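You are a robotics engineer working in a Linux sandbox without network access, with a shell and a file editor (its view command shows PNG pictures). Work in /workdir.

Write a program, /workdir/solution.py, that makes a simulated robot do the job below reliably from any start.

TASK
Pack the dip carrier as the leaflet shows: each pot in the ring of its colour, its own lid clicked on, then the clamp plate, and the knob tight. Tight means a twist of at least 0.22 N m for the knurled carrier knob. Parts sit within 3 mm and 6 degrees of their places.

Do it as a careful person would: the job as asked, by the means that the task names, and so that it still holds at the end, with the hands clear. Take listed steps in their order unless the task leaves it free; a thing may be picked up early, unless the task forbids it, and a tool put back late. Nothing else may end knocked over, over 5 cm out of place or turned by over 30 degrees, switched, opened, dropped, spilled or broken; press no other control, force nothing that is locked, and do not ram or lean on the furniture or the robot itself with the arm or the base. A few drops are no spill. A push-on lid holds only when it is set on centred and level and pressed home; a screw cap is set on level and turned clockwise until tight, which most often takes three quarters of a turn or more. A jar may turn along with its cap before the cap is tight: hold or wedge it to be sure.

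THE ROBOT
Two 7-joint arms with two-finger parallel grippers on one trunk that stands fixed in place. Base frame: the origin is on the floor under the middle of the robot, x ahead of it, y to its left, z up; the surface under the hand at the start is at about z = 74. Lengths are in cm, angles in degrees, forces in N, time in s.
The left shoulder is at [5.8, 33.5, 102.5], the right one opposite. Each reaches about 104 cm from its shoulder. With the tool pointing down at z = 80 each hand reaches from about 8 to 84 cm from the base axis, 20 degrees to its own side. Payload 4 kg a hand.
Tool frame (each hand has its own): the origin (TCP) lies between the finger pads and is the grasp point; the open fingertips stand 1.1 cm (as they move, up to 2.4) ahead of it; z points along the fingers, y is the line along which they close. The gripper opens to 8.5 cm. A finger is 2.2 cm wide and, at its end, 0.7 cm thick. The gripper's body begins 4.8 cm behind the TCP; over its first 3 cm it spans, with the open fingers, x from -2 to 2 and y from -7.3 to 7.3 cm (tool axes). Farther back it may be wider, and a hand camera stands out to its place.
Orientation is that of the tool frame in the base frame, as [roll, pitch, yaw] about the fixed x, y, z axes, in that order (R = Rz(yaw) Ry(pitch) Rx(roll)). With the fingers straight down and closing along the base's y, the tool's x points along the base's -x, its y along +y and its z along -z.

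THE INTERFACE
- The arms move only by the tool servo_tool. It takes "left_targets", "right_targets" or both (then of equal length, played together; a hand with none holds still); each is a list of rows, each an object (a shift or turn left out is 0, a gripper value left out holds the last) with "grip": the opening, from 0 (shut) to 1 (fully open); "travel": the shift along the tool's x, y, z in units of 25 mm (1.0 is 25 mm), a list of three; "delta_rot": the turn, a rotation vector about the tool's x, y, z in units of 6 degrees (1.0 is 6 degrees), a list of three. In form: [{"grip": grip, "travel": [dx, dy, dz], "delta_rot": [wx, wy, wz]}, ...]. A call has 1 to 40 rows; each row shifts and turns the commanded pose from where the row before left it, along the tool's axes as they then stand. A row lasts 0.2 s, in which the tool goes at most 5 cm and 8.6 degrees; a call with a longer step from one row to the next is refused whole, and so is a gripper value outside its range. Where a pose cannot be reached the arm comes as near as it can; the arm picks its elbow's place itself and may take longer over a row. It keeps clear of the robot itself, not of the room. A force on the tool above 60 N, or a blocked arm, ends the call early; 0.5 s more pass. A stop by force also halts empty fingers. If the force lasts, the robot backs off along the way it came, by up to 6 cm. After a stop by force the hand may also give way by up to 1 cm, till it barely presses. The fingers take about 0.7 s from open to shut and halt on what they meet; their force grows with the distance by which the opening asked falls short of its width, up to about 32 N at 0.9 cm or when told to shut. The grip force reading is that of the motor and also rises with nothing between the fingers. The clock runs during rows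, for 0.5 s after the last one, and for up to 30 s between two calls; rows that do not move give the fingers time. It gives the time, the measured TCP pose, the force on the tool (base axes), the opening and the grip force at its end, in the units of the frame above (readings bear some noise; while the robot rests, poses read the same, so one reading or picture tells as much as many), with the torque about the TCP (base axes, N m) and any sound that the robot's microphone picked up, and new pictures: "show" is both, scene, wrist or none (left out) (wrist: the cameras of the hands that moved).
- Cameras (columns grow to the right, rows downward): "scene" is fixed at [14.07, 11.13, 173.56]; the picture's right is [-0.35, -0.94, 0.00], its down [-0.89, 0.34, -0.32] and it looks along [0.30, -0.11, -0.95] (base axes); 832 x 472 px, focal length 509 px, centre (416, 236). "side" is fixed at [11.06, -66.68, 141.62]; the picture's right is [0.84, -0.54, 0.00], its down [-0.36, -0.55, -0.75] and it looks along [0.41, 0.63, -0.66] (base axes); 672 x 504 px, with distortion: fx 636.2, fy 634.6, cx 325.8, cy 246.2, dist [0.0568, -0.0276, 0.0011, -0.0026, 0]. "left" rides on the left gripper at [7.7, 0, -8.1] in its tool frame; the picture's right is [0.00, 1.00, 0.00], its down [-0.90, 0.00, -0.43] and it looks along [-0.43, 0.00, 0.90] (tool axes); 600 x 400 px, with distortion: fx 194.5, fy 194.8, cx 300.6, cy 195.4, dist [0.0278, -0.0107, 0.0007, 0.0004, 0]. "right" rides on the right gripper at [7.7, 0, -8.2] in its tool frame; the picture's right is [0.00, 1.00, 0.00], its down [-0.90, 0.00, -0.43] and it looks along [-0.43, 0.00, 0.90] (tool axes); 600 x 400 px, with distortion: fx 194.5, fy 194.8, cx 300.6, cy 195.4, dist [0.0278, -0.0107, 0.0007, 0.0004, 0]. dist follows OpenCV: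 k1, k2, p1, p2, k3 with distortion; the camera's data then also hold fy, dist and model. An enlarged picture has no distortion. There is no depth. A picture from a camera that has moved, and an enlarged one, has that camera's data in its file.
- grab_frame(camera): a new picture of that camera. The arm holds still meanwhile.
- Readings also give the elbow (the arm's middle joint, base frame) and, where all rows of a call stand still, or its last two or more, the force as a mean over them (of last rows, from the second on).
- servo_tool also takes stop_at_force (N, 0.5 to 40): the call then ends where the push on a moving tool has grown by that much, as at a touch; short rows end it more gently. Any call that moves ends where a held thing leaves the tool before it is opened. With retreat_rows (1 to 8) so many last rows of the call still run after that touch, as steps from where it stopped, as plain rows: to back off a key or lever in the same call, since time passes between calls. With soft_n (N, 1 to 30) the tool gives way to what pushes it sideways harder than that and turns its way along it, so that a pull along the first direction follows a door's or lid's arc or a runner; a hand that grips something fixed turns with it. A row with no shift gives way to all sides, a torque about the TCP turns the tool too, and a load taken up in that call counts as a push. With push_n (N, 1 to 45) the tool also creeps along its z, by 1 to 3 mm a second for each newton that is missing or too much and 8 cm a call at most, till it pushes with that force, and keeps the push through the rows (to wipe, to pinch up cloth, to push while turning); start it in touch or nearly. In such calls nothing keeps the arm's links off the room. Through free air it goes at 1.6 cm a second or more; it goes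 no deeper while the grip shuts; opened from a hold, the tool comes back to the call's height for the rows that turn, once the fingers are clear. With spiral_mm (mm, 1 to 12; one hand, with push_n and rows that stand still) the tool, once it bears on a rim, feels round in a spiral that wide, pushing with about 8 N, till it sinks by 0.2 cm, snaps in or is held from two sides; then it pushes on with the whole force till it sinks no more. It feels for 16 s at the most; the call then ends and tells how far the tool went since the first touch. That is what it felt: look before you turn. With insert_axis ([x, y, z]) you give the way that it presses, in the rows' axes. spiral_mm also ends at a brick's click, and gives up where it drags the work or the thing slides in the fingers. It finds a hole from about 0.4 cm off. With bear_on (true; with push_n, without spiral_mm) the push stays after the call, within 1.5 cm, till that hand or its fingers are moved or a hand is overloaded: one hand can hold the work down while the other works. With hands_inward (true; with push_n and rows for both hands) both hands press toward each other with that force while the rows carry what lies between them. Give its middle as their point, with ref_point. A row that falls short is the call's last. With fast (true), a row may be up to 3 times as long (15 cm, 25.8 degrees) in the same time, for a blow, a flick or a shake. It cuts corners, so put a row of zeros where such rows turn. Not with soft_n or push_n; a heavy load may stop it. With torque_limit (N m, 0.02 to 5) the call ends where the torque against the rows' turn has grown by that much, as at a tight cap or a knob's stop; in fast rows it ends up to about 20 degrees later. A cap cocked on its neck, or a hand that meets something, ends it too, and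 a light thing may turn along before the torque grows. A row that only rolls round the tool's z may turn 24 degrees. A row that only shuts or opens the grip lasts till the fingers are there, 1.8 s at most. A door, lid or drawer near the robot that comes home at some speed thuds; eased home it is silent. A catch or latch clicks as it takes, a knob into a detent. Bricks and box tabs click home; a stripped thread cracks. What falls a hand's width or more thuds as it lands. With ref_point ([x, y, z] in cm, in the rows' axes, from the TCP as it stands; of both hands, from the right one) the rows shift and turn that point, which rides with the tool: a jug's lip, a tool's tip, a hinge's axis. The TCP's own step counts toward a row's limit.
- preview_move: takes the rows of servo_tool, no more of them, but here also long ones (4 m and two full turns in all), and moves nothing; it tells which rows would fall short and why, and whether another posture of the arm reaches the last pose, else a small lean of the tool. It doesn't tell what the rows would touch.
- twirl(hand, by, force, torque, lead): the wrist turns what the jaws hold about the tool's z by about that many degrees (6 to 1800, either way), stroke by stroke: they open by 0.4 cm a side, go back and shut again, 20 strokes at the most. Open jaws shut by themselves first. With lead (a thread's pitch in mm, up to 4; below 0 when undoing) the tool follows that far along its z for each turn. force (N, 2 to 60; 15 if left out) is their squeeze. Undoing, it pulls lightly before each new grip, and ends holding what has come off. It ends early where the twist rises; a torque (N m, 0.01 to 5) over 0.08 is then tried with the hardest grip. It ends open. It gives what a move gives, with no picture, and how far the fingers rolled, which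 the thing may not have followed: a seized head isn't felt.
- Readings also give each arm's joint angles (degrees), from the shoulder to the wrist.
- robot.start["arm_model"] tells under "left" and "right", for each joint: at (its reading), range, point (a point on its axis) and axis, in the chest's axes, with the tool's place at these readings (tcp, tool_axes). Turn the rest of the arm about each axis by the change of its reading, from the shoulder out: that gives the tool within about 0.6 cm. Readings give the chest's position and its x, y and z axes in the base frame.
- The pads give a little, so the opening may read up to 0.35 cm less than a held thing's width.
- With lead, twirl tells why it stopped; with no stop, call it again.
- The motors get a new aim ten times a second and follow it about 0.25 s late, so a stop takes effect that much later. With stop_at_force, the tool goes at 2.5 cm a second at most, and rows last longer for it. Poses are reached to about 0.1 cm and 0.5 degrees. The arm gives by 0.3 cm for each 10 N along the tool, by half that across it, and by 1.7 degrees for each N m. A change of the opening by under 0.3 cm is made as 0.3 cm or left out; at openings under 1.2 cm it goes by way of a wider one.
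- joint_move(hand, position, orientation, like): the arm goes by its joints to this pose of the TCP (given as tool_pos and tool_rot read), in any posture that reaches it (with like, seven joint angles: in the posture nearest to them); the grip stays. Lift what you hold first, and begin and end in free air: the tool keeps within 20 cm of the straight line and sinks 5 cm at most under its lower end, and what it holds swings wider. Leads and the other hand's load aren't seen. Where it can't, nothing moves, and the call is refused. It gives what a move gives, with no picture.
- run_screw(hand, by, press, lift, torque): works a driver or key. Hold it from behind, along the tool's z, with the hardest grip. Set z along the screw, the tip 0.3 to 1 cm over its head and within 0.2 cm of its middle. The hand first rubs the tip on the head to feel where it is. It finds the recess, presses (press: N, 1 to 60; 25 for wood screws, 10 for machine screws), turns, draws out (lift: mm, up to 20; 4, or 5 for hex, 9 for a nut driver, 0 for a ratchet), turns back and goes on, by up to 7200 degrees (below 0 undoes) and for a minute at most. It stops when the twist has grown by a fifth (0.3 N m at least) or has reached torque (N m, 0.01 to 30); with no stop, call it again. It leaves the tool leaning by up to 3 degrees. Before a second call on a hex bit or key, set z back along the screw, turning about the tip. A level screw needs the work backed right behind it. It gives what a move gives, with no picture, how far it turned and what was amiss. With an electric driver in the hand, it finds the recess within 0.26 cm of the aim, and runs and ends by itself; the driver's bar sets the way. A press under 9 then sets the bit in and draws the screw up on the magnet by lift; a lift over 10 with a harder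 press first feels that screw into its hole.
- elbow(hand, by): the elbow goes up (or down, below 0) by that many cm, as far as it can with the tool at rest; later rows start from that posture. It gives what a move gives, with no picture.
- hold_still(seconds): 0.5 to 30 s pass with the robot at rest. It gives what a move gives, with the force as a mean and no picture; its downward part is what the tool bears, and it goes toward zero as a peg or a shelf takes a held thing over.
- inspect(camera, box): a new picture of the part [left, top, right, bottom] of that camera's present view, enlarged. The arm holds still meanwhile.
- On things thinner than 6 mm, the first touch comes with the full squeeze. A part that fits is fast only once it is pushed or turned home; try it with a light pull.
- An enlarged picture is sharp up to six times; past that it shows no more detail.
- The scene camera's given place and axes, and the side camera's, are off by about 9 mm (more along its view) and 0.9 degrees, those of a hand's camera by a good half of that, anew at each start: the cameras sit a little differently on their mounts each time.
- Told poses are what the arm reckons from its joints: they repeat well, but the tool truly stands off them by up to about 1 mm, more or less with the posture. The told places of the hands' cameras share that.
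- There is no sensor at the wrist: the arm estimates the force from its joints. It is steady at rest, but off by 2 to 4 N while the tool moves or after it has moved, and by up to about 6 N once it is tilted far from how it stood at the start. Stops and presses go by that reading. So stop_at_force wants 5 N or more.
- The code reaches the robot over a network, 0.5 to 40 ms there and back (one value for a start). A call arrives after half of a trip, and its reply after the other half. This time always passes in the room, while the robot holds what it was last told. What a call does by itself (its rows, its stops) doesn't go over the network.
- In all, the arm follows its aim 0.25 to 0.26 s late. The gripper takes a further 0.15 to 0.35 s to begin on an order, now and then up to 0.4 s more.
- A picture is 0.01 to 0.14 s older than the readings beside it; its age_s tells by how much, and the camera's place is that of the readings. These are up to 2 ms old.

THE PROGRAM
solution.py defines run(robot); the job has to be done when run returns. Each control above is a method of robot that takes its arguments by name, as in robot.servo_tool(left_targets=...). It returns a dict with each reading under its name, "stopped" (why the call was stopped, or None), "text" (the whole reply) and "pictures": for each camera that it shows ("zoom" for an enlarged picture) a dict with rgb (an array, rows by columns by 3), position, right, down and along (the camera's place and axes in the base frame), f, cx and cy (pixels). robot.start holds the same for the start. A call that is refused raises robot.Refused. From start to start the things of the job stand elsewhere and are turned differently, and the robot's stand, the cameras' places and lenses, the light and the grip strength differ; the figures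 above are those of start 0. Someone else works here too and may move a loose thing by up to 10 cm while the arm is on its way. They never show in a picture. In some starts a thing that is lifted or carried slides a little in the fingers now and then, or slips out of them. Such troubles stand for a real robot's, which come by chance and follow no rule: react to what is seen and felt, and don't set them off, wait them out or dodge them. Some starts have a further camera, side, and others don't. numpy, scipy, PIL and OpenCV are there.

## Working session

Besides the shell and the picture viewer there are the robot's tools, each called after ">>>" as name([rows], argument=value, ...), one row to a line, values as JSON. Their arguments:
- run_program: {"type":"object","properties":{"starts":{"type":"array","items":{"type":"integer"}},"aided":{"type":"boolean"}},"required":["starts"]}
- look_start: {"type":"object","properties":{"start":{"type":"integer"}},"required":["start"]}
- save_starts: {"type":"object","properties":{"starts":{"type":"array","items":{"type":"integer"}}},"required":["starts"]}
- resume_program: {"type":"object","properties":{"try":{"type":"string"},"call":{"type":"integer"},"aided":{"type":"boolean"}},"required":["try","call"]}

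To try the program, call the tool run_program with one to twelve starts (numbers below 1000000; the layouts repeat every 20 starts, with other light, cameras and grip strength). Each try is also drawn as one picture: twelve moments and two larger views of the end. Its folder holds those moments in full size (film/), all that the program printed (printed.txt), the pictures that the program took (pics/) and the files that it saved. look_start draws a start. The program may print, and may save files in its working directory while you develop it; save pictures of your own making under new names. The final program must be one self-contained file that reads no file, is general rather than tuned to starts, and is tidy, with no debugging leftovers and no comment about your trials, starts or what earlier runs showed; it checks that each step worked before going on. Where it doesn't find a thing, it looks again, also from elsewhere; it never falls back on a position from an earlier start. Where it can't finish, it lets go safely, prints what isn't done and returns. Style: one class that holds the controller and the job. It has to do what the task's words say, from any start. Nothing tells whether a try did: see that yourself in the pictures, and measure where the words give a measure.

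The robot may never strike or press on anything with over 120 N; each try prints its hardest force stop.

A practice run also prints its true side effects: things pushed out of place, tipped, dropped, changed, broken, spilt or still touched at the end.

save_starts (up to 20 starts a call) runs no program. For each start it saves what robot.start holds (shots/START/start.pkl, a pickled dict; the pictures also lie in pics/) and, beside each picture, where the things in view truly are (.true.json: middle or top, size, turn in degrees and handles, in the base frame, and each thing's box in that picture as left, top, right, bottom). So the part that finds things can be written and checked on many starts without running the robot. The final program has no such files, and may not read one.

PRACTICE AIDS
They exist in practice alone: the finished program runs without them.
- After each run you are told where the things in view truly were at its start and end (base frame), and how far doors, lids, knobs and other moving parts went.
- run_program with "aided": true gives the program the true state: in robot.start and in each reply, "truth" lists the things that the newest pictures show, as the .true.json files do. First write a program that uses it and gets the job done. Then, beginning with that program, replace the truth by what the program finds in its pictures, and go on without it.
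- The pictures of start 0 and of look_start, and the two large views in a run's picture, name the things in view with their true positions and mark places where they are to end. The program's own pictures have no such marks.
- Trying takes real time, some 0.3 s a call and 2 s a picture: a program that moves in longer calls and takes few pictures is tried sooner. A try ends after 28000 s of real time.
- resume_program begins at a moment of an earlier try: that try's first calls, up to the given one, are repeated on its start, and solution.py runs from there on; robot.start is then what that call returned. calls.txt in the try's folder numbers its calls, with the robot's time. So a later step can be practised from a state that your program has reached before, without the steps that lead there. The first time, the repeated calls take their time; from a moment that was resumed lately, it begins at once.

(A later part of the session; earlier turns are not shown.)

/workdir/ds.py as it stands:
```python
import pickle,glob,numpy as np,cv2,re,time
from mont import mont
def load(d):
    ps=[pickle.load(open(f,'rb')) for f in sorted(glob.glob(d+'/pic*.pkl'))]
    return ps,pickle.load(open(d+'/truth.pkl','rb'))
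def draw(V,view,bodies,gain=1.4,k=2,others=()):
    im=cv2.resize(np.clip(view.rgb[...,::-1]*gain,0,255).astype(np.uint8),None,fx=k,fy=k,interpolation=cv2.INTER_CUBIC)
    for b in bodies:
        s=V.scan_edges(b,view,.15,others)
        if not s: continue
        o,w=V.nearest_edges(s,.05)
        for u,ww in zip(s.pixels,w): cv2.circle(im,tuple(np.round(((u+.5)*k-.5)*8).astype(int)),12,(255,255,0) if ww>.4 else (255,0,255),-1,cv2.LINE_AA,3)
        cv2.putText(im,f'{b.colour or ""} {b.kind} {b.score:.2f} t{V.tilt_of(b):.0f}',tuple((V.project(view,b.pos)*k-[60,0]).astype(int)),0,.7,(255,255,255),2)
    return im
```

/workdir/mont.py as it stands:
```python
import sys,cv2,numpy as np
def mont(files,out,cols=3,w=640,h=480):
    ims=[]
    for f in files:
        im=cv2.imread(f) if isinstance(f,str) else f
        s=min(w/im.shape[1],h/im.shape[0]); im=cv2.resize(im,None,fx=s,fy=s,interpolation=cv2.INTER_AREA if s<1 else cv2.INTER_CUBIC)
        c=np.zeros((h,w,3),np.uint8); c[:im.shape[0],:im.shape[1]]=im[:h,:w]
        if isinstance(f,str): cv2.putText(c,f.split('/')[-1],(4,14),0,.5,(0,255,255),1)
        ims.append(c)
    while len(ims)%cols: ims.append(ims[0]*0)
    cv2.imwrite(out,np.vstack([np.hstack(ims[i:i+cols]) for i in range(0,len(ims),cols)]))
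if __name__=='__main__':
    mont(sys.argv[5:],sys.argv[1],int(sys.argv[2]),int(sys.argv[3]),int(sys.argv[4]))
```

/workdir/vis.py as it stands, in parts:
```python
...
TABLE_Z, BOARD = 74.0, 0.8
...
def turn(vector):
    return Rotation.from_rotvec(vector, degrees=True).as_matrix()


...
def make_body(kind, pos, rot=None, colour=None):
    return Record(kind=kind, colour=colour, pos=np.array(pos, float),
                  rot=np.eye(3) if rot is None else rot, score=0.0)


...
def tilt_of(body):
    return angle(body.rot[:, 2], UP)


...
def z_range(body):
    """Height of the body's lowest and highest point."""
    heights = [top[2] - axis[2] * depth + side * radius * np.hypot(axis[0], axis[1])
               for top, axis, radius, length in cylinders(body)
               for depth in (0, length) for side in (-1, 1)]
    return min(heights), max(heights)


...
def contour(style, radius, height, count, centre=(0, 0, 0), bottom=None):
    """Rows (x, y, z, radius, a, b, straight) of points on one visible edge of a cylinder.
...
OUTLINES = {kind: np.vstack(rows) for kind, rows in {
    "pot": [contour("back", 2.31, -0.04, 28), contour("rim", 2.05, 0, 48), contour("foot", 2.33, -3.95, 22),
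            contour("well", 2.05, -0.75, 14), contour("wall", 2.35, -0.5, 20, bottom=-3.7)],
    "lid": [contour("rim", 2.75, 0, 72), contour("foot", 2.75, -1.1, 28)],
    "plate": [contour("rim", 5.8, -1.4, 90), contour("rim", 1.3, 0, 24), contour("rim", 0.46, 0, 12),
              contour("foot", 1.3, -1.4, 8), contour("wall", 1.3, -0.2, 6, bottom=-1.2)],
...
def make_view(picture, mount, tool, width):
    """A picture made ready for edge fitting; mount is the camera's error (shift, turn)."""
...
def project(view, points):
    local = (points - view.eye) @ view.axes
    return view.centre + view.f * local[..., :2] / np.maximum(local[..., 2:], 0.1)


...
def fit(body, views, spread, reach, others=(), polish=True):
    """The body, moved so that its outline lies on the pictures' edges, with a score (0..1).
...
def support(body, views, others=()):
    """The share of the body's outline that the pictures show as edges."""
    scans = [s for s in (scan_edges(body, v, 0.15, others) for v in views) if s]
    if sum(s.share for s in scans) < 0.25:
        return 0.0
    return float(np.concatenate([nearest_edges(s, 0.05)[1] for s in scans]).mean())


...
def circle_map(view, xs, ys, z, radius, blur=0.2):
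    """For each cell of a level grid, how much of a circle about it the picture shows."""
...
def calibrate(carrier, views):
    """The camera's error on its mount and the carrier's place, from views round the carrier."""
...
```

View /workdir/start0/pics/000_scene.png

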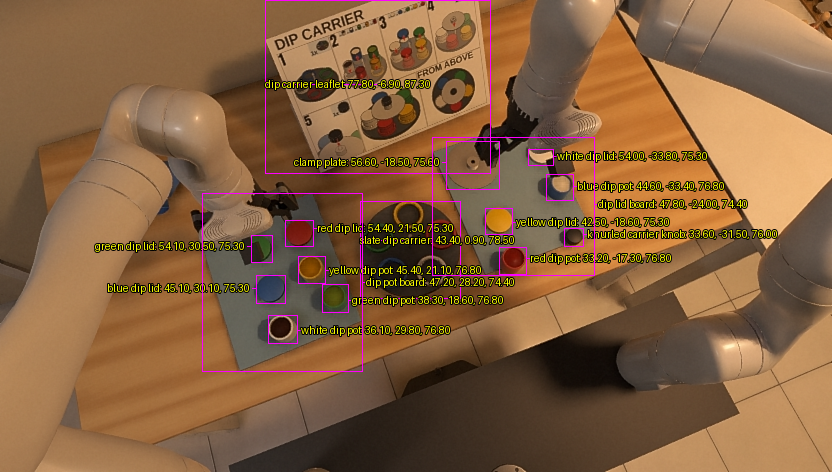

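View /workdir/v/s.png

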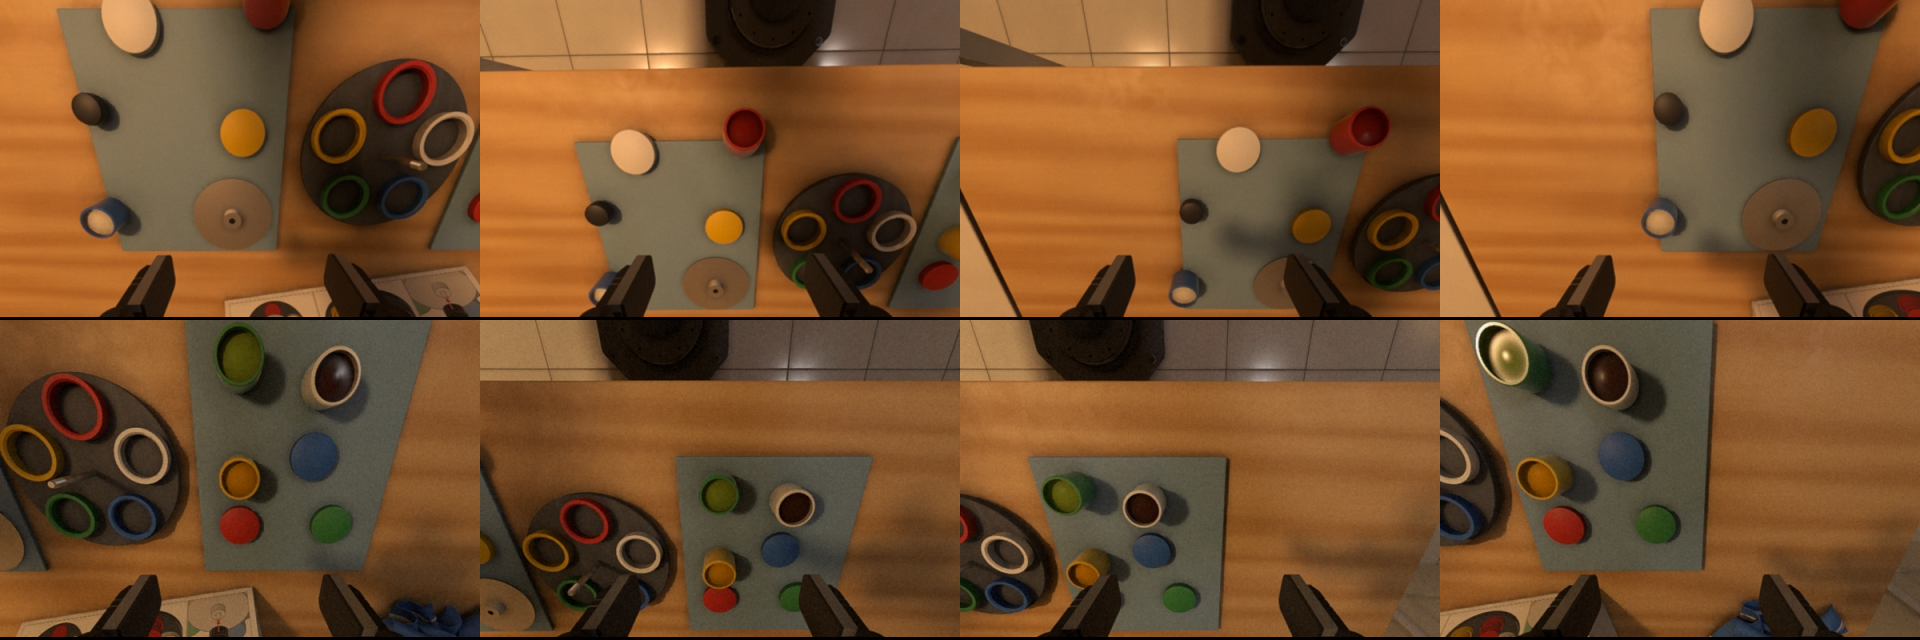

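```bash
cd /workdir && cat > e3.py <<'E'
from ds import *
import vis as V
from scipy.ndimage import maximum_filter
np.set_printoptions(precision=2,suppress=True)
cal=pickle.load(open('cal.pkl','rb'))
TOP={'pot':(2.2,4.0),'lid':(2.75,1.1),'plate':(5.8,.3),'knob':(1.65,2.5)}
maps=[]
for d in sorted(glob.glob('runs/007_*')):
    ps,T=load(d)
    for h,sg in(('right',-1),('left',1)):
        m,c=cal[d,h]
        vs=[V.make_view(p,m,p['tool'],p['width']) for p in ps if p['hand']==h and p['tag']=='survey']
        xs=c.pos[0]+np.arange(-32,26,V.GRID); ys=c.pos[1]+np.sort(sg*np.arange(0,56,V.GRID))
        for kind,(r,hh) in TOP.items():
            t0=time.time()
            z=74.4+hh
            ms=[V.circle_map(v,xs,ys,z,r,.3) for v in vs]
            votes=sum(np.maximum(x,0)**1 for x in ms)
            pk=np.argwhere((votes==maximum_filter(votes,15)))
            pk=pk[np.argsort(-votes[pk[:,0],pk[:,1]])]
            P=np.column_stack([xs[pk[:,0]],ys[pk[:,1]]]); val=votes[pk[:,0],pk[:,1]]
            keep=np.linalg.norm(P-c.pos[:2],axis=1)>10.3+r-1; P=P[keep]; val=val[keep]
            out=[]
            for n,t in T.items():
                if n.endswith(kind) and (t['centre'][1]-c.pos[1])*sg>0:
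                    dd=np.linalg.norm(P-t['centre'][:2],axis=1); i=np.argmax(dd<1.5) if dd.min()<1.5 else -1
                    out.append('%s t%d rank %d v %.2f d %.1f'%(n.split()[0],t['tilt'],i,val[i],dd[i]))
            if out: print(d[9:],h,kind,out,val[:8])
E
python3 e3.py
```

```text
start1 right pot ['red t20 rank 2 v 1.50 d 0.7', 'blue t0 rank 0 v 2.76 d 0.2'] [2.76 1.89 1.5  1.12 1.02 0.89 0.74 0.74]
start1 right lid ['yellow t0 rank 0 v 4.07 d 0.1', 'white t0 rank 1 v 2.72 d 0.2'] [4.07 2.72 2.03 1.6  1.55 1.38 1.31 1.02]
start1 right plate ['clamp t0 rank 0 v 3.04 d 0.2'] [3.04 1.29 1.17 1.14 1.14 0.98 0.96 0.96]
start1 right knob ['knurled t0 rank 0 v 2.72 d 0.3'] [2.72 2.11 1.5  1.32 1.28 1.17 0.9  0.89]
start1 left pot ['yellow t0 rank 2 v 2.95 d 0.1', 'green t0 rank 1 v 2.98 d 0.2', 'white t0 rank 0 v 3.13 d 0.1'] [3.13 2.98 2.95 1.45 1.31 1.19 0.82 0.81]
start1 left lid ['red t0 rank 2 v 2.72 d 0.1', 'green t0 rank 1 v 3.01 d 0.0', 'blue t0 rank 0 v 3.15 d 0.1'] [3.15 3.01 2.72 2.3  2.22 2.12 1.62 1.14]
start13 right pot ['red t0 rank 0 v 2.39 d 0.1', 'blue t18 rank 3 v 1.23 d 0.3'] [2.39 1.66 1.32 1.23 1.02 0.75 0.7  0.64]
start13 right lid ['yellow t0 rank 0 v 3.94 d 0.0', 'white t1 rank 1 v 2.88 d 0.1'] [3.94 2.88 2.06 1.78 1.59 1.31 1.09 1.02]
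start13 right plate ['clamp t0 rank 0 v 2.93 d 0.2'] [2.93 1.19 1.07 1.07 0.98 0.93 0.9  0.88]
start13 right knob ['knurled t0 rank 0 v 2.80 d 0.0'] [2.8  2.12 1.64 1.52 1.49 1.33 1.06 1.06]
start13 left pot ['yellow t0 rank 0 v 3.73 d 0.1', 'green t0 rank 1 v 3.20 d 0.2', 'white t0 rank 2 v 3.01 d 0.0'] [3.73 3.2  3.01 1.42 1.38 1.29 0.79 0.78]
start13 left lid ['red t0 rank 1 v 3.33 d 0.1', 'green t0 rank 2 v 3.27 d 0.1', 'blue t0 rank 0 v 3.39 d 0.1'] [3.39 3.33 3.27 2.5  2.32 2.25 1.65 1.29]
start14 right pot ['red t16 rank 10 v 0.69 d 0.2', 'blue t0 rank 0 v 3.32 d 0.2'] [3.32 1.72 1.05 0.89 0.87 0.77 0.74 0.74]
start14 right lid ['yellow t0 rank 0 v 3.82 d 0.0', 'white t0 rank 1 v 3.14 d 0.3'] [3.82 3.14 2.28 1.65 1.14 1.09 0.98 0.98]
start14 right plate ['clamp t0 rank 0 v 2.83 d 0.2'] [2.83 1.04 1.01 1.01 0.86 0.85 0.85 0.84]
start14 right knob ['knurled t36 rank 1 v 1.75 d 0.6'] [2.87 1.75 1.43 1.41 1.36 1.16 1.15 0.97]
start14 left pot ['yellow t0 rank 0 v 3.30 d 0.1', 'green t0 rank 1 v 2.99 d 0.1', 'white t0 rank 2 v 2.49 d 0.0'] [3.3  2.99 2.49 1.55 1.5  1.41 0.97 0.91]
start14 left lid ['red t0 rank 1 v 3.14 d 0.1', 'green t0 rank 0 v 3.40 d 0.2', 'blue t0 rank 2 v 3.09 d 0.0'] [3.4  3.14 3.09 2.1  1.96 1.9  1.62 1.48]
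start17 right pot ['red t16 rank 2 v 1.47 d 0.3', 'blue t0 rank 0 v 2.96 d 0.3'] [2.96 1.67 1.47 1.05 1.04 0.72 0.69 0.66]
start17 right lid ['yellow t0 rank 0 v 3.94 d 0.1', 'white t16 rank 1 v 2.64 d 0.1'] [3.94 2.64 2.29 1.86 1.83 1.01 0.94 0.91]
start17 right plate ['clamp t0 rank 0 v 2.95 d 0.2'] [2.95 1.09 1.07 1.05 0.96 0.94 0.9  0.89]
start17 right knob ['knurled t0 rank 0 v 2.77 d 0.3'] [2.77 2.6  1.71 1.48 1.35 1.29 0.9  0.89]
start17 left pot ['yellow t0 rank 0 v 3.25 d 0.3', 'green t0 rank 2 v 2.84 d 0.2', 'white t0 rank 1 v 2.99 d 0.1'] [3.25 2.99 2.84 1.67 1.52 1.24 0.97 0.86]
start17 left lid ['red t0 rank 2 v 2.88 d 0.1', 'green t0 rank 0 v 3.27 d 0.4', 'blue t0 rank 1 v 3.20 d 0.0'] [3.27 3.2  2.88 2.25 2.22 2.1  1.55 1.16]
start7 right pot ['red t0 rank 0 v 2.55 d 0.2', 'blue t17 rank 1 v 2.00 d 0.2'] [2.55 2.   1.57 1.43 1.25 0.84 0.73 0.73]
start7 right lid ['yellow t0 rank 0 v 3.93 d 0.0', 'white t0 rank 1 v 3.15 d 0.0'] [3.93 3.15 2.19 2.13 1.85 1.21 1.2  1.01]
start7 right plate ['clamp t0 rank 0 v 2.95 d 0.3'] [2.95 1.16 1.15 1.01 0.99 0.98 0.94 0.85]
start7 right knob ['knurled t0 rank 0 v 2.96 d 0.1'] [2.96 2.47 1.98 1.47 1.33 1.25 1.24 0.91]
start7 left pot ['yellow t0 rank 0 v 3.00 d 0.2', 'green t0 rank 2 v 2.42 d 0.1', 'white t0 rank 1 v 2.60 d 0.1'] [3.   2.6  2.42 1.55 1.53 1.2  0.79 0.76]
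start7 left lid ['red t0 rank 2 v 2.67 d 0.2', 'green t0 rank 0 v 3.30 d 0.3', 'blue t0 rank 1 v 3.17 d 0.2'] [3.3  3.17 2.67 2.15 1.96 1.89 1.69 1.51]
start9 right pot ['red t0 rank 2 v 1.59 d 0.2', 'blue t0 rank 0 v 2.90 d 0.2'] [2.9  1.67 1.59 0.88 0.83 0.79 0.78 0.76]
start9 right lid ['yellow t0 rank 0 v 3.91 d 0.0', 'white t11 rank 2 v 1.59 d 0.1'] [3.91 2.35 1.59 1.45 1.3  1.29 1.27 1.14]
start9 right plate ['clamp t0 rank 0 v 2.99 d 0.1'] [2.99 1.74 1.5  1.26 1.08 1.06 1.06 0.97]
start9 right knob ['knurled t39 rank 1 v 2.06 d 0.7'] [2.6  2.06 1.56 1.39 1.33 1.21 0.98 0.92]
start9 left pot ['yellow t0 rank 0 v 2.95 d 0.2', 'green t0 rank 1 v 1.94 d 0.2', 'white t0 rank 2 v 1.76 d 0.1'] [2.95 1.94 1.76 1.7  1.43 1.32 0.78 0.78]
start9 left lid ['red t0 rank 1 v 3.38 d 0.1', 'green t0 rank 0 v 3.50 d 0.1', 'blue t0 rank 2 v 3.35 d 0.1'] [3.5  3.38 3.35 2.12 1.68 1.59 1.53 1.37]
```

```bash
cd /workdir && cat >> vis.py <<'E'


LEANS = {"pot": 18, "lid": 13, "knob": 37, "plate": 6}


def resting(kind, xy, rot, floor):
    """A part with its top over xy and its lowest point at that height."""
    body = make_body(kind, [xy[0], xy[1], 0], rot)
    body.pos[2] = floor - z_range(body)[0]
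    return body


def examine(kind, xy, views, table, others=()):
    """The best fit of a part near xy, upright or leaning over a board's edge."""
    spread = (1, 1, 0.7, 12, 12, 0)
    best = fit(resting(kind, xy, None, table + BOARD / 2), views, spread, 0.7, others)
    if best.score > 0.72:
        return best
    for heading in np.radians(np.arange(0, 360, 60)):
        lean = turn(LEANS[kind] * np.array([np.cos(heading), np.sin(heading), 0]))
        body = fit(resting(kind, xy, lean, table), views, spread, 0.7, others)
        best = max(best, body, key=lambda b: b.score)
    return best
E
cat > e4.py <<'E'
from ds import *
import vis as V
np.set_printoptions(precision=2,suppress=True)
cal=pickle.load(open('cal.pkl','rb'))
ims=[];res={}
for d in sorted(glob.glob('runs/007_*')):
    ps,T=load(d)
    for n,t in T.items():
        pp=[p for p in ps if p['tag'][2:]==n.replace(' ','_')]
        if not pp: continue
        m,c=cal[d,pp[0]['hand']]
        vs=[V.make_view(p,m,p['tool'],p['width']) for p in pp]
        kind=n.split()[-1]
        t0=time.time()
        b=V.examine(kind,np.array(t['centre'][:2])+np.random.randn(2)*.2,vs,74)
        H={'pot':4,'lid':1.1,'plate':1.7,'knob':2.5}[kind]
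        print(d[9:],n,t['tilt'],'%.1f'%V.tilt_of(b),b.pos-b.rot[:,2]*H/2-t['centre'],'%.2f'%b.score,np.array([V.support(b,[v]) for v in vs]),np.array(V.z_range(b)),'%.1f'%(time.time()-t0))
        res[d,n]=b
        if kind in('knob','pot'): ims.append(draw(V,vs[1],[b],k=1))
pickle.dump(res,open('res.pkl','wb'))
mont(ims[:20],'v/s.png',5,400,267)
E
python3 e4.py
```

```text
start1 red dip pot 20 23.1 [-0.07 -0.09 -0.02] 0.82 [0.73 0.91] [73.82 79.34] 0.0
start1 blue dip pot 0 0.3 [-0.21 -0.04 -0.03] 0.88 [0.88 0.88] [74.76 78.78] 0.1
start1 red dip lid 0 0.2 [-0.1  -0.01 -0.06] 0.85 [0.83 0.88] [74.68 75.8 ] 0.0
start1 green dip lid 0 0.7 [-0.1  -0.02 -0.12] 0.86 [0.84 0.88] [74.6  75.76] 0.0
start1 white dip lid 0 0.9 [-0.2  -0.04 -0.03] 0.93 [0.91 0.95] [74.68 75.87] 0.1
start1 knurled carrier knob 0 1.1 [-0.18 -0.1  -0.37] 0.78 [0.73 0.84] [74.36 76.91] 0.0
start13 red dip pot 0 0.1 [-0.05 -0.06 -0.04] 0.90 [0.87 0.93] [74.75 78.76] 0.1
start13 green dip pot 0 0.5 [-0.1  -0.07 -0.05] 0.80 [0.8  0.81] [74.73 78.77] 0.1
start13 blue dip pot 18 18.3 [-0.08 -0.04 -0.01] 0.87 [0.83 0.9 ] [73.95 79.22] 0.1
start13 red dip lid 0 0.4 [-0.06 -0.07 -0.11] 0.88 [0.84 0.92] [74.62 75.76] 0.0
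start13 yellow dip lid 0 0.5 [-0.02 -0.08 -0.09] 0.96 [0.95 0.97] [74.63 75.78] 0.0
start13 knurled carrier knob 0 0.5 [-0.01 -0.08 -0.34] 0.84 [0.83 0.85] [74.4  76.93] 0.0
start14 red dip pot 16 15.8 [ 0.09 -0.01 -0.01] 0.86 [0.84 0.88] [73.93 79.06] 0.1
start14 blue dip pot 0 0.2 [ 0.06 -0.04 -0.07] 0.85 [0.87 0.83] [74.73 78.74] 0.1
start14 white dip pot 0 0.5 [-0.03  0.01 -0.08] 0.93 [0.9  0.95] [74.7  78.74] 0.1
start14 red dip lid 0 1.0 [ 0.08  0.02 -0.13] 0.89 [0.85 0.93] [74.57 75.77] 0.1
start14 yellow dip lid 0 0.7 [ 0.05 -0.04 -0.09] 0.93 [0.93 0.94] [74.62 75.79] 0.0
start14 knurled carrier knob 36 36.3 [ 0.01  0.13 -0.16] 0.68 [0.66 0.7 ] [73.74 77.34] 0.3
start17 red dip pot 16 16.1 [ 0.04 -0.1  -0.04] 0.86 [0.78 0.93] [73.89 79.04] 0.1
start17 green dip pot 0 0.3 [ 0.03 -0.18 -0.06] 0.85 [0.87 0.83] [74.73 78.75] 0.1
start17 blue dip pot 0 0.1 [-0.05 -0.11 -0.06] 0.84 [0.8  0.88] [74.73 78.74] 0.1
start17 green dip lid 0 0.9 [ 0.09 -0.21 -0.11] 0.77 [0.68 0.86] [74.6  75.78] 0.0
start17 white dip lid 16 15.5 [ 0.   -0.11 -0.17] 0.93 [0.95 0.9 ] [73.87 76.4 ] 0.0
start17 knurled carrier knob 0 2.8 [-0.02 -0.12 -0.25] 0.74 [0.72 0.77] [74.45 77.08] 0.1
start7 red dip pot 0 0.2 [ 0.04 -0.   -0.02] 0.85 [0.83 0.87] [74.77 78.79] 0.1
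start7 green dip pot 0 0.2 [ 0.06 -0.05 -0.05] 0.89 [0.86 0.91] [74.74 78.76] 0.1
start7 blue dip pot 17 17.2 [ 0.04 -0.01 -0.12] 0.85 [0.83 0.86] [73.87 79.08] 0.1
start7 clamp plate 0 0.0 [ 0.02 -0.02  0.05] 0.89 [0.89 0.89] [74.8 76.5] 0.1
start7 blue dip lid 0 1.1 [ 0.07 -0.04 -0.1 ] 0.92 [0.9  0.95] [74.59 75.8 ] 0.1
start7 knurled carrier knob 0 0.8 [ 0.09 -0.09 -0.35] 0.83 [0.8  0.85] [74.38 76.92] 0.0
start9 green dip pot 0 0.4 [-0.14  0.1  -0.03] 0.89 [0.88 0.89] [74.76 78.79] 0.1
start9 clamp plate 0 0.1 [-0.02  0.11  0.05] 0.89 [0.89 0.88] [74.79 76.5 ] 0.1
start9 yellow dip lid 0 1.0 [-0.06  0.03 -0.1 ] 0.93 [0.9  0.96] [74.6 75.8] 0.1
start9 green dip lid 0 0.6 [-0.14  0.02 -0.07] 0.96 [0.96 0.97] [74.65 75.8 ] 0.0
start9 white dip lid 11 10.5 [-0.04  0.05 -0.07] 0.96 [0.95 0.97] [73.89 75.97] 0.1
start9 knurled carrier knob 39 40.5 [-0.1   0.28 -0.05] 0.70 [0.67 0.73] [73.79 77.49] 0.3
```

View /workdir/v/s.png

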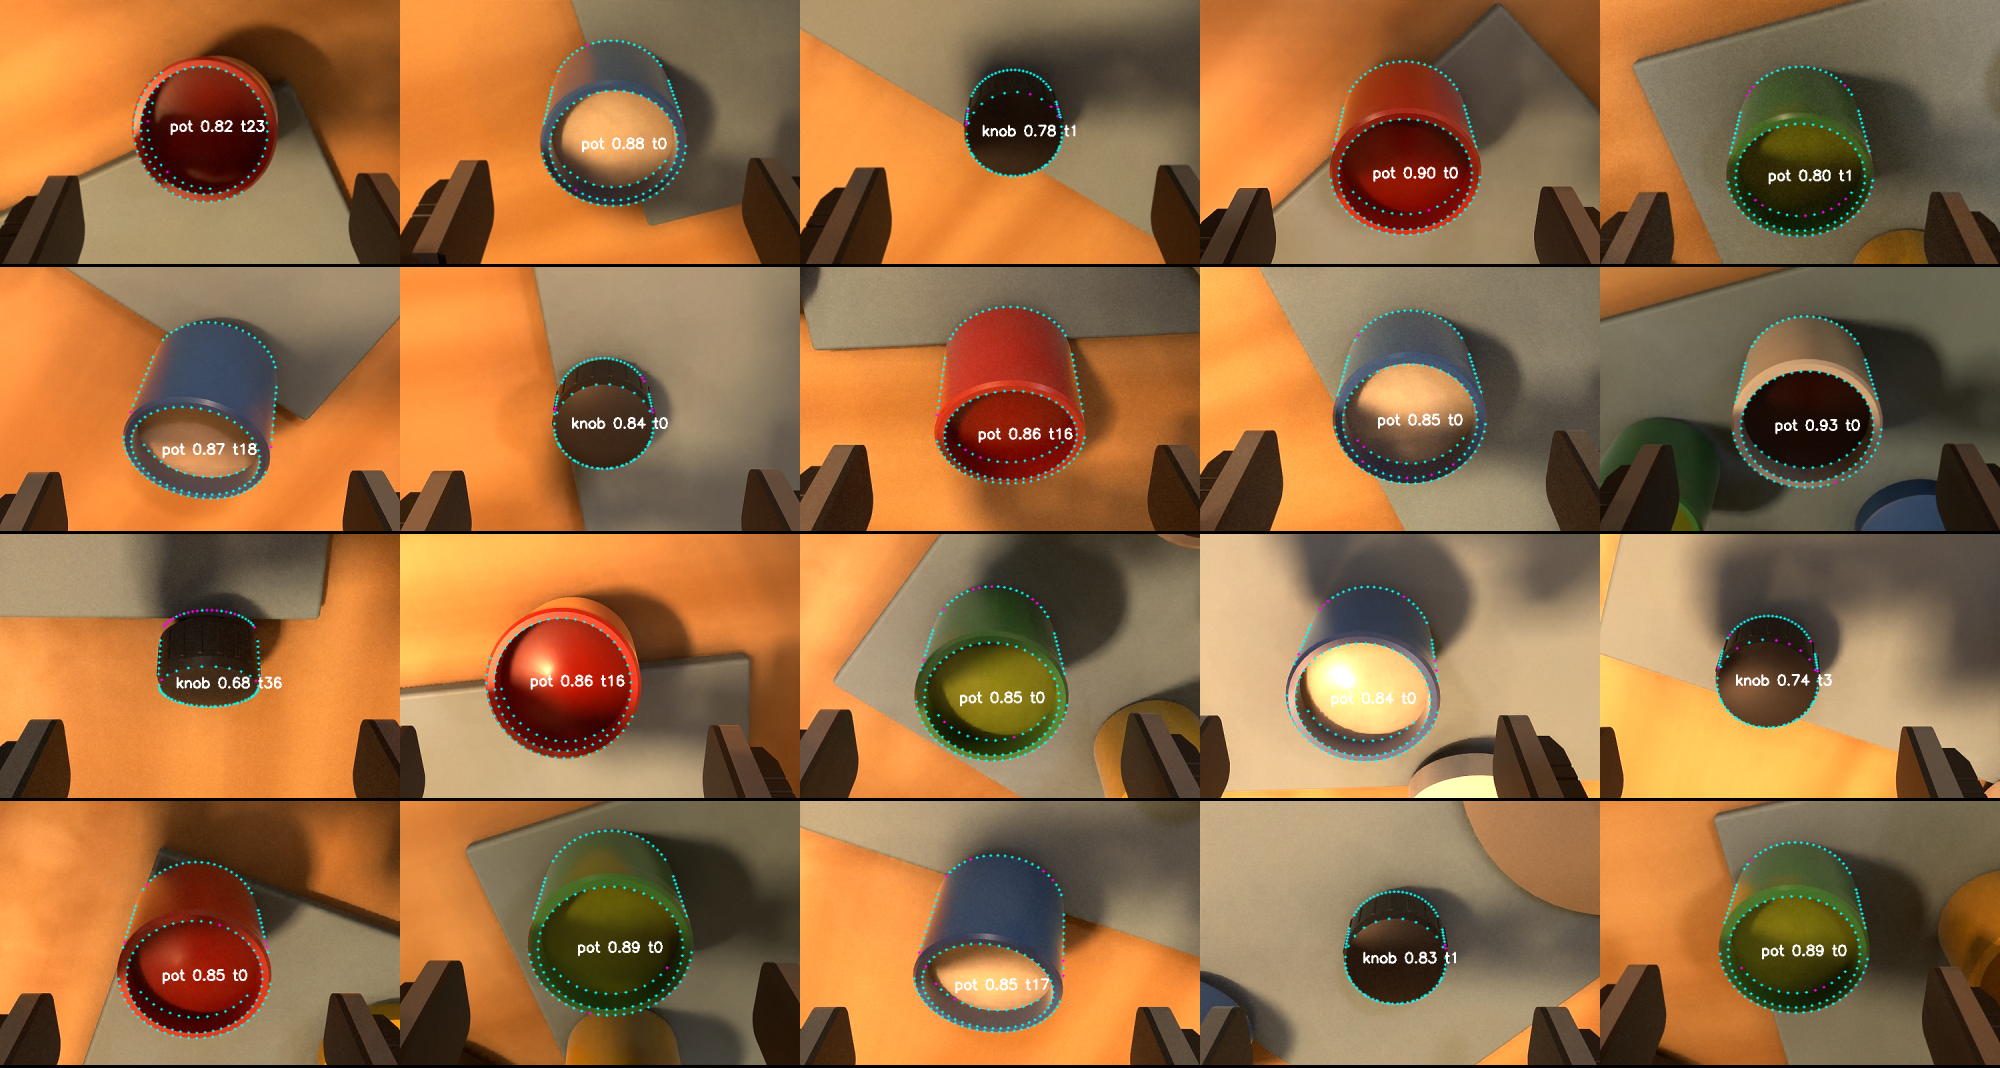

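```bash
cd /workdir && cat > e5.py <<'E'
from ds import *
import vis as V
np.set_printoptions(precision=3,suppress=True)
cal=pickle.load(open('cal.pkl','rb')); res=pickle.load(open('res.pkl','rb'))
ims=[]
for d in ['runs/007_start14','runs/007_start9','runs/007_start13','runs/007_start7']:
    ps,T=load(d); n='knurled carrier knob'
    for p in [p for p in ps if p['tag'][2:]==n.replace(' ','_')]:
        v=V.make_view(p,cal[d,'right'][0],p['tool'],p['width'])
        u=V.project(v,res[d,n].pos-res[d,n].rot[:,2]).astype(int); r=int(2.8*v.f/((res[d,n].pos-v.eye)@v.axes[:,2]))
        im=p['rgb'][max(0,u[1]-r):u[1]+r,u[0]-r:u[0]+r,::-1]
        ims.append((255*(im/255.)**.5).astype(np.uint8))
mont(ims,'v/s.png',4,450,450)
E
python3 e5.py; ls runs/003_start0 runs/006_start0 runs/005_start0 runs/004_start0| tr '\n' ' '
```

```text
runs/003_start0: calls.txt film film.png pic001_carrier.pkl pic002_carrier.pkl pic003_carrier.pkl pic004_carrier.pkl pic005_carrier.pkl pic006_carrier.pkl pic007_carrier.pkl pic008_carrier.pkl pic009_carrier.pkl pic010_carrier.pkl pic011_plate.pkl pic012_plate.pkl pic013_plate.pkl pic014_plate.pkl pic015_lid.pkl pic016_lid.pkl pic017_lid.pkl pic018_lid.pkl pic019_pot.pkl pic020_pot.pkl pic021_pot.pkl pic022_pot.pkl pic023_knob.pkl pic024_knob.pkl pic025_knob.pkl pic026_knob.pkl pics printed.txt side0.25.pkl side0.4.pkl side0.55.pkl side0.65.pkl side0.75.pkl side0.pkl side1.pkl solution.py  runs/004_start0: calls.txt film film.png pic001_held.pkl pic002_over.pkl pic003_done.pkl pic004_held.pkl pic005_over.pkl pic006_done.pkl pic007_held.pkl pic008_over.pkl pic009_done.pkl pic010_held.pkl pic011_over.pkl pic012_done.pkl pic013_held.pkl pic014_over.pkl pic015_done.pkl pic016_held.pkl pic017_over.pkl pic018_done.pkl pic019_held.pkl pic020_over.pkl pic021_done.pkl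 pic022_held.pkl pic023_over.pkl pic024_done.pkl pic025_held.pkl pic026_over.pkl pic027_done.pkl pic028_held.pkl pic029_over.pkl pic030_done.pkl pics printed.txt solution.py  runs/005_start0: calls.txt film film.png pic001_held.pkl pic002_over.pkl pic003_done.pkl pic004_held.pkl pic005_over.pkl pic006_done.pkl pics printed.txt solution.py  runs/006_start0: calls.txt film film.png pic001_gripped.pkl pic002_held.pkl pic003_over.pkl pic004_done.pkl pic005_held.pkl pic006_over.pkl pic007_done.pkl pics printed.txt solution.py 
```

View /workdir/v/s.png

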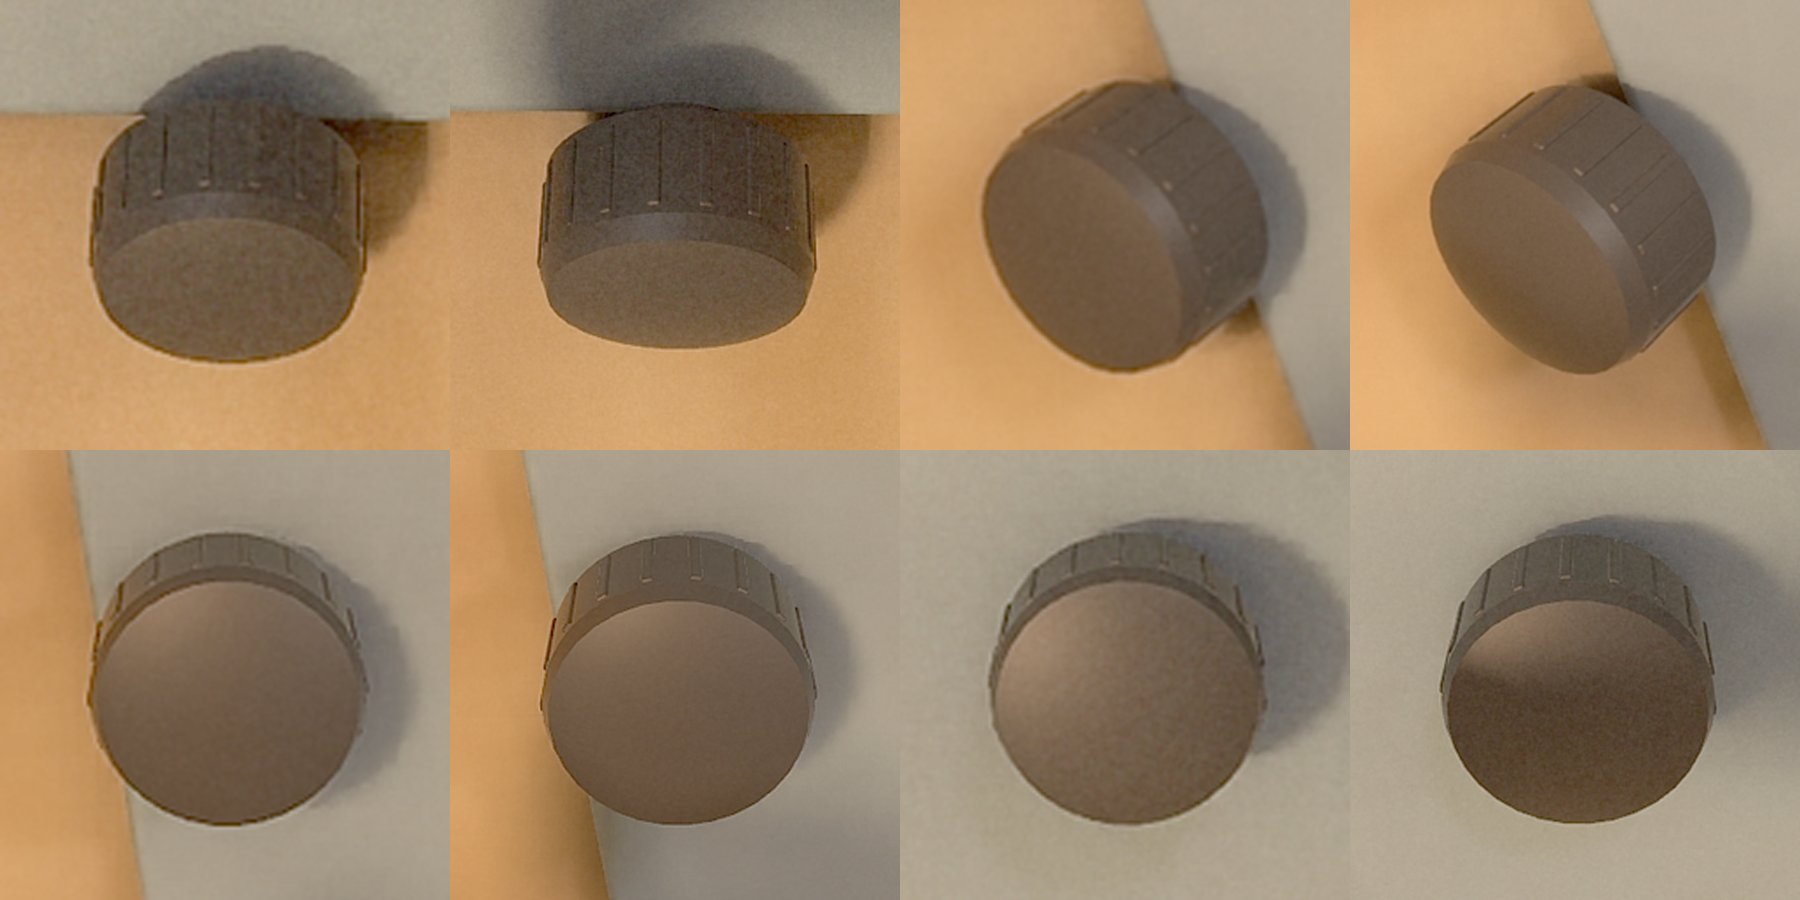

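```bash
cd /workdir && cat > e6.py <<'E'
from ds import *
import vis as V
np.set_printoptions(precision=3,suppress=True,linewidth=200)
cal=pickle.load(open('cal.pkl','rb')); res=pickle.load(open('res.pkl','rb'))
H={'pot':4,'lid':1.1,'plate':1.7,'knob':2.5}
data={k:[] for k in H}
for d in sorted(glob.glob('runs/007_*')):
    ps,T=load(d)
    for n,t in T.items():
        pp=[p for p in ps if p['tag'][2:]==n.replace(' ','_')]
        if not pp: continue
        m,c=cal[d,pp[0]['hand']]
        vs=[V.make_view(p,m,p['tool'],p['width']) for p in pp]
        kind=n.split()[-1]; b=res[d,n]
        if t['tilt']<1: b=V.make_body(kind,[*b.pos[:2],74.8+H[kind]])
        data[kind].append([b,vs,t['tilt']>=1])
def build(kind,spec):
    V.OUTLINES[kind]=np.vstack([V.contour(s[0],s[1],s[2],s[3],bottom=s[4] if len(s)>4 else None) for s in spec])
def refit(kind):
    for e in data[kind]:
        e[0]=V.fit(e[0],e[1],(1,1,1,9,9,0) if e[2] else (1,1,0,0,0,0),.25)
def score(kind): return np.mean([V.support(b,[v]) for b,vs,_ in data[kind] for v in vs])
specs={'knob':[['rim',1.53,0,40],['foot',1.65,-1.9,26],['wall',1.66,-.4,14,-1.7]],
 'lid':[['back',2.7,0,36],['rim',2.7,0,36],['foot',2.75,-1.1,28]],
 'pot':[['back',2.31,-.04,28],['rim',2.05,0,48],['foot',2.33,-3.95,22],['well',2.05,-.75,14],['wall',2.35,-.5,20,-3.7]]}
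for kind,spec in specs.items():
    for it in range(4):
        build(kind,spec); refit(kind)
        for s in spec:
            best=None
            for dr in np.arange(-.08,.081,.02):
                for dz in ([0] if s[0] in('wall','rim','back') else np.arange(-.15,.16,.05)):
                    build(kind,[[s[0],s[1]+dr,s[2]+dz,*s[3:]]]); sc=score(kind)
                    if best is None or sc>best[0]: best=(sc,s[1]+dr,s[2]+dz)
            s[1:3]=best[1:]
            if it==3: print(kind,s[0],np.array(best))
    build(kind,spec)
    out=[]
    for b,vs,tl in data[kind]:
        f=V.fit(b,vs,(1,1,1,9,9,0),.4); out.append((V.z_range(f)[0] if tl else f.pos[2]-H[kind],V.tilt_of(f),f.score))
    print(np.array(out).T)
E
python3 e6.py
```

```text
knob rim [0.798 1.59  0.   ]
knob foot [ 0.747  1.65  -1.8  ]
knob wall [ 0.832  1.72  -0.4  ]
[[74.64  74.642 73.739 74.698 74.631 73.764]
 [ 0.343  0.528 35.21   0.941  0.597 39.249]
 [ 0.779  0.889  0.78   0.817  0.863  0.812]]
lid back [0.925 2.72  0.   ]
lid rim [0.919 2.74  0.   ]
lid foot [ 0.845  2.73  -1.1  ]
[[74.799 74.803 74.832 74.746 74.769 74.735 74.769 74.846 73.959 74.765 74.763 74.793 74.023]
 [ 0.378  0.473  0.761  0.33   0.349  0.687  0.601  0.29  15.629  0.717  0.729  0.308 10.593]
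 [ 0.884  0.849  0.908  0.897  0.952  0.879  0.924  0.758  0.946  0.895  0.927  0.945  0.948]]
pot back [ 0.88  2.29 -0.04]
pot rim [0.925 2.05  0.   ]
pot foot [ 0.692  2.35  -3.85 ]
pot well [ 0.723  2.05  -0.75 ]
pot wall [ 0.707  2.35  -0.5  ]
[[73.844 74.796 74.77  74.774 73.982 73.972 74.755 74.733 73.881 74.753 74.752 74.797 74.764 73.915 74.791]
 [23.284  0.269  0.181  0.515 18.49  16.057  0.216  0.47  16.757  0.238  0.024  0.224  0.168 17.391  0.415]
 [ 0.823  0.885  0.9    0.813  0.897  0.865  0.847  0.91   0.873  0.84   0.839  0.85   0.883  0.871  0.884]]
```

```bash
cd /workdir && cat t3.py | head -40; cat > e7.py <<'E'
from ds import *
import vis as V
from scipy.spatial.transform import Rotation as Rot
np.set_printoptions(precision=3,suppress=True,linewidth=200)
ps=[pickle.load(open(f,'rb')) for f in sorted(glob.glob('runs/003_start0/pic*.pkl'))]
print(ps[0].keys())
for p in ps[10:]: print(p['tag'],p['position'],p['along'])
E
python3 e7.py
```

```text
def run(robot):
    b=Bot(robot)
    print(type(robot.start['truth']), str(robot.start['truth'])[:300])
    T={t['name']:t for t in robot.start['truth']}
    C=np.array([43.42,.9]); ang=dict(yellow=-18,green=54,blue=126,white=198,red=270)
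    ring=lambda c:C+6.8*np.array([np.cos(np.radians(ang[c]+.6)),np.sin(np.radians(ang[c]+.6))])
    park=dict(left=[42,36,97],right=[42,-36,97])
    for h in park: b.go(h,park[h],down(0))
    for w in (8.5,5.5,2.6,0):
        b.go('right',[48,-44,78],down(0),grip=w/8.53); b.grip('right',w/8.53)
        b.go('right',[48,-44,74.5],down(0),step=.2,stop_at_force=6)
    b.go('right',park['right'],down(0),grip=1)
    yaws=dict(yellow=0,green=0,blue=-20,white=0,red=-40)
    def pick(h,name,zt,w,w0):
        c=T[name]['centre']; R=down(0)
        b.go(h,[c[0],c[1],88],R,grip=w0/8.53); b.go(h,[c[0],c[1],zt+tip(w)+2],R); fine(b,h,np.array([c[0],c[1],zt+tip(w)]),R)
        b.grip(h,0); b.go(h,[c[0],c[1],90],R); p,R=b.pose(h); b.aim(h,p+[0,0,-2.5],7 if 'plate' in name else 4.5,'held')
    for kind in('pot','lid'):
        for c in ('blue','red','white','green','yellow'):
            name=f'{c} dip {kind}'; h='left' if T[name]['centre'][1]>0 else 'right'; print('==',name)
            zt,w=(76.9,4.7) if kind=='pot' else (75.0,5.5)
            pick(h,name,zt,w,w+1.4)
            R=down(yaws[c]); q=ring(c)
            z=zt+tip(w)+(.7 if kind=='pot' else 79.5+.3-75.9)
            b.go(h,[*q,90],R); fine(b,h,np.array([*q,z+2]),R); b.aim(h,[*q,z-2],7,'over')
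            b.go(h,[*q,z-.6],R,step=.15,stop_at_force=8); print('  nominal z',z)
            if kind=='lid':
                b.servo(h,[{'travel':[0,0,0]}]*10,push_n=25); print(b.last['text'][-300:])
            b.grip(h,(w+1.2)/8.53); p,R=b.pose(h); b.go(h,[p[0],p[1],90],R); b.aim(h,[*q,78],7,'done'); b.go(h,park[h],down(0)); truth(b,name)
dict_keys(['position', 'right', 'down', 'along', 'f', 'cx', 'cy', 'age_s', 'rgb', 'tool', 'hand', 'tag', 'width'])
plate [ 52.96 -18.53  96.07] [ 0.172 -0.    -0.985]
plate [ 43.06 -18.48  91.39] [ 0.654 -0.005 -0.756]
plate [ 51.93 -28.01  93.29] [ 0.234  0.477 -0.847]
plate [ 50.4  -12.15  94.46] [ 0.301 -0.304 -0.904]
lid [ 38.78 -18.55  96.12] [ 0.176 -0.005 -0.984]
lid [ 28.95 -18.67  91.28] [ 0.653  0.002 -0.757]
lid [ 40.87 -29.07  93.45] [ 0.079  0.5   -0.862]
lid [ 36.28 -12.07  94.38] [ 0.3   -0.31  -0.902]
pot [ 40.97 -33.5   97.48] [ 0.175  0.003 -0.985]
pot [ 31.07 -33.21  92.87] [ 0.651 -0.006 -0.759]
pot [ 40.56 -43.09  94.75] [ 0.204  0.485 -0.85 ]
pot [ 38.35 -26.98  95.88] [ 0.3   -0.304 -0.904]
knob [ 29.79 -31.44  96.45] [ 0.183 -0.004 -0.983]
knob [ 21.38 -31.55  92.73] [ 0.585  0.001 -0.811]
knob [ 31.87 -41.92  93.98] [ 0.085  0.499 -0.863]
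knob [ 27.41 -25.12  94.88] [ 0.3   -0.307 -0.903]
```

```bash
cd /workdir && cat > e7.py <<'E'
from ds import *
import vis as V
np.set_printoptions(precision=3,suppress=True,linewidth=200)
ps=[pickle.load(open(f,'rb')) for f in sorted(glob.glob('runs/003_start0/pic*.pkl'))]
mk=lambda p,m=np.zeros(6):V.make_view(p,m,p['tool'],p['width'])
c0=V.make_body('carrier',[43.4,.9,75.6],V.turn(V.UP*54))
m,c,e=V.calibrate(c0,[mk(p) for p in ps if p['tag']=='carrier']); print(ps[0]['hand'],m,c.pos,e)
pickle.dump((m,c),open('cal0.pkl','wb'))
def build(kind,spec):
    V.OUTLINES[kind]=np.vstack([V.contour(s[0],s[1],s[2],s[3],bottom=s[4] if len(s)>4 else None) for s in spec])
vs=[mk(p,m) for p in ps if p['tag']=='knob']
for r in (1.52,1.55,1.58,1.6,1.62,1.65):
    build('knob',[['rim',r,0,60]]); b=V.fit(V.make_body('knob',[33.6,-31.5,77.2]),vs,(1,1,1,0,0,0),.3); print(r,b.pos,b.score)
build('knob',[['rim',1.6,0,60]]); b=V.fit(V.make_body('knob',[33.6,-31.5,77.2]),vs,(1,1,1,0,0,0),.3)
for r in (1.62,1.66,1.7,1.74):
    o=[]
    for z in np.arange(-2.2,-1.6,.05):
        build('knob',[['foot',r,z,40]]); o.append(V.support(b,vs))
    print(r,np.array(o))
vs=[mk(p,m) for p in ps if p['tag']=='lid']
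for r in (2.68,2.7,2.72,2.74,2.76):
    build('lid',[['rim',r,0,60]]); b=V.fit(V.make_body('lid',[42.5,-18.6,75.9]),vs,(1,1,1,0,0,0),.3); print(r,b.pos,b.score)
E
python3 e7.py
```

```text
right [-0.133 -0.197  0.612 -0.022  0.17   0.616] [43.437  0.907 75.6  ] 0.031492252770135676
1.52 [ 33.657 -31.482  77.105] 0.6103380545528101
1.55 [ 33.646 -31.495  77.065] 0.6531194322355609
1.58 [ 33.611 -31.47   77.045] 0.7481509447084096
1.6 [ 33.629 -31.476  77.005] 0.7892395739201864
1.62 [ 33.668 -31.471  76.953] 0.7723747355880449
1.65 [ 33.663 -31.473  76.903] 0.7010801817060796
1.62 [0.459 0.513 0.581 0.64  0.665 0.707 0.717 0.683 0.614 0.51  0.445 0.426 0.396]
1.66 [0.412 0.436 0.467 0.519 0.549 0.618 0.652 0.683 0.723 0.715 0.631 0.544 0.475]
1.7 [0.38  0.383 0.399 0.427 0.465 0.487 0.517 0.543 0.628 0.722 0.748 0.73  0.648]
1.74 [0.358 0.355 0.369 0.385 0.412 0.425 0.433 0.449 0.489 0.546 0.635 0.71  0.744]
2.68 [ 42.526 -18.601  75.863] 0.594016249243942
2.7 [ 42.529 -18.608  75.82 ] 0.6521684183310505
2.72 [ 42.533 -18.604  75.778] 0.7316432438852176
2.74 [ 42.537 -18.589  75.747] 0.8107001772098937
2.76 [ 42.557 -18.584  75.714] 0.8583357199764592
```

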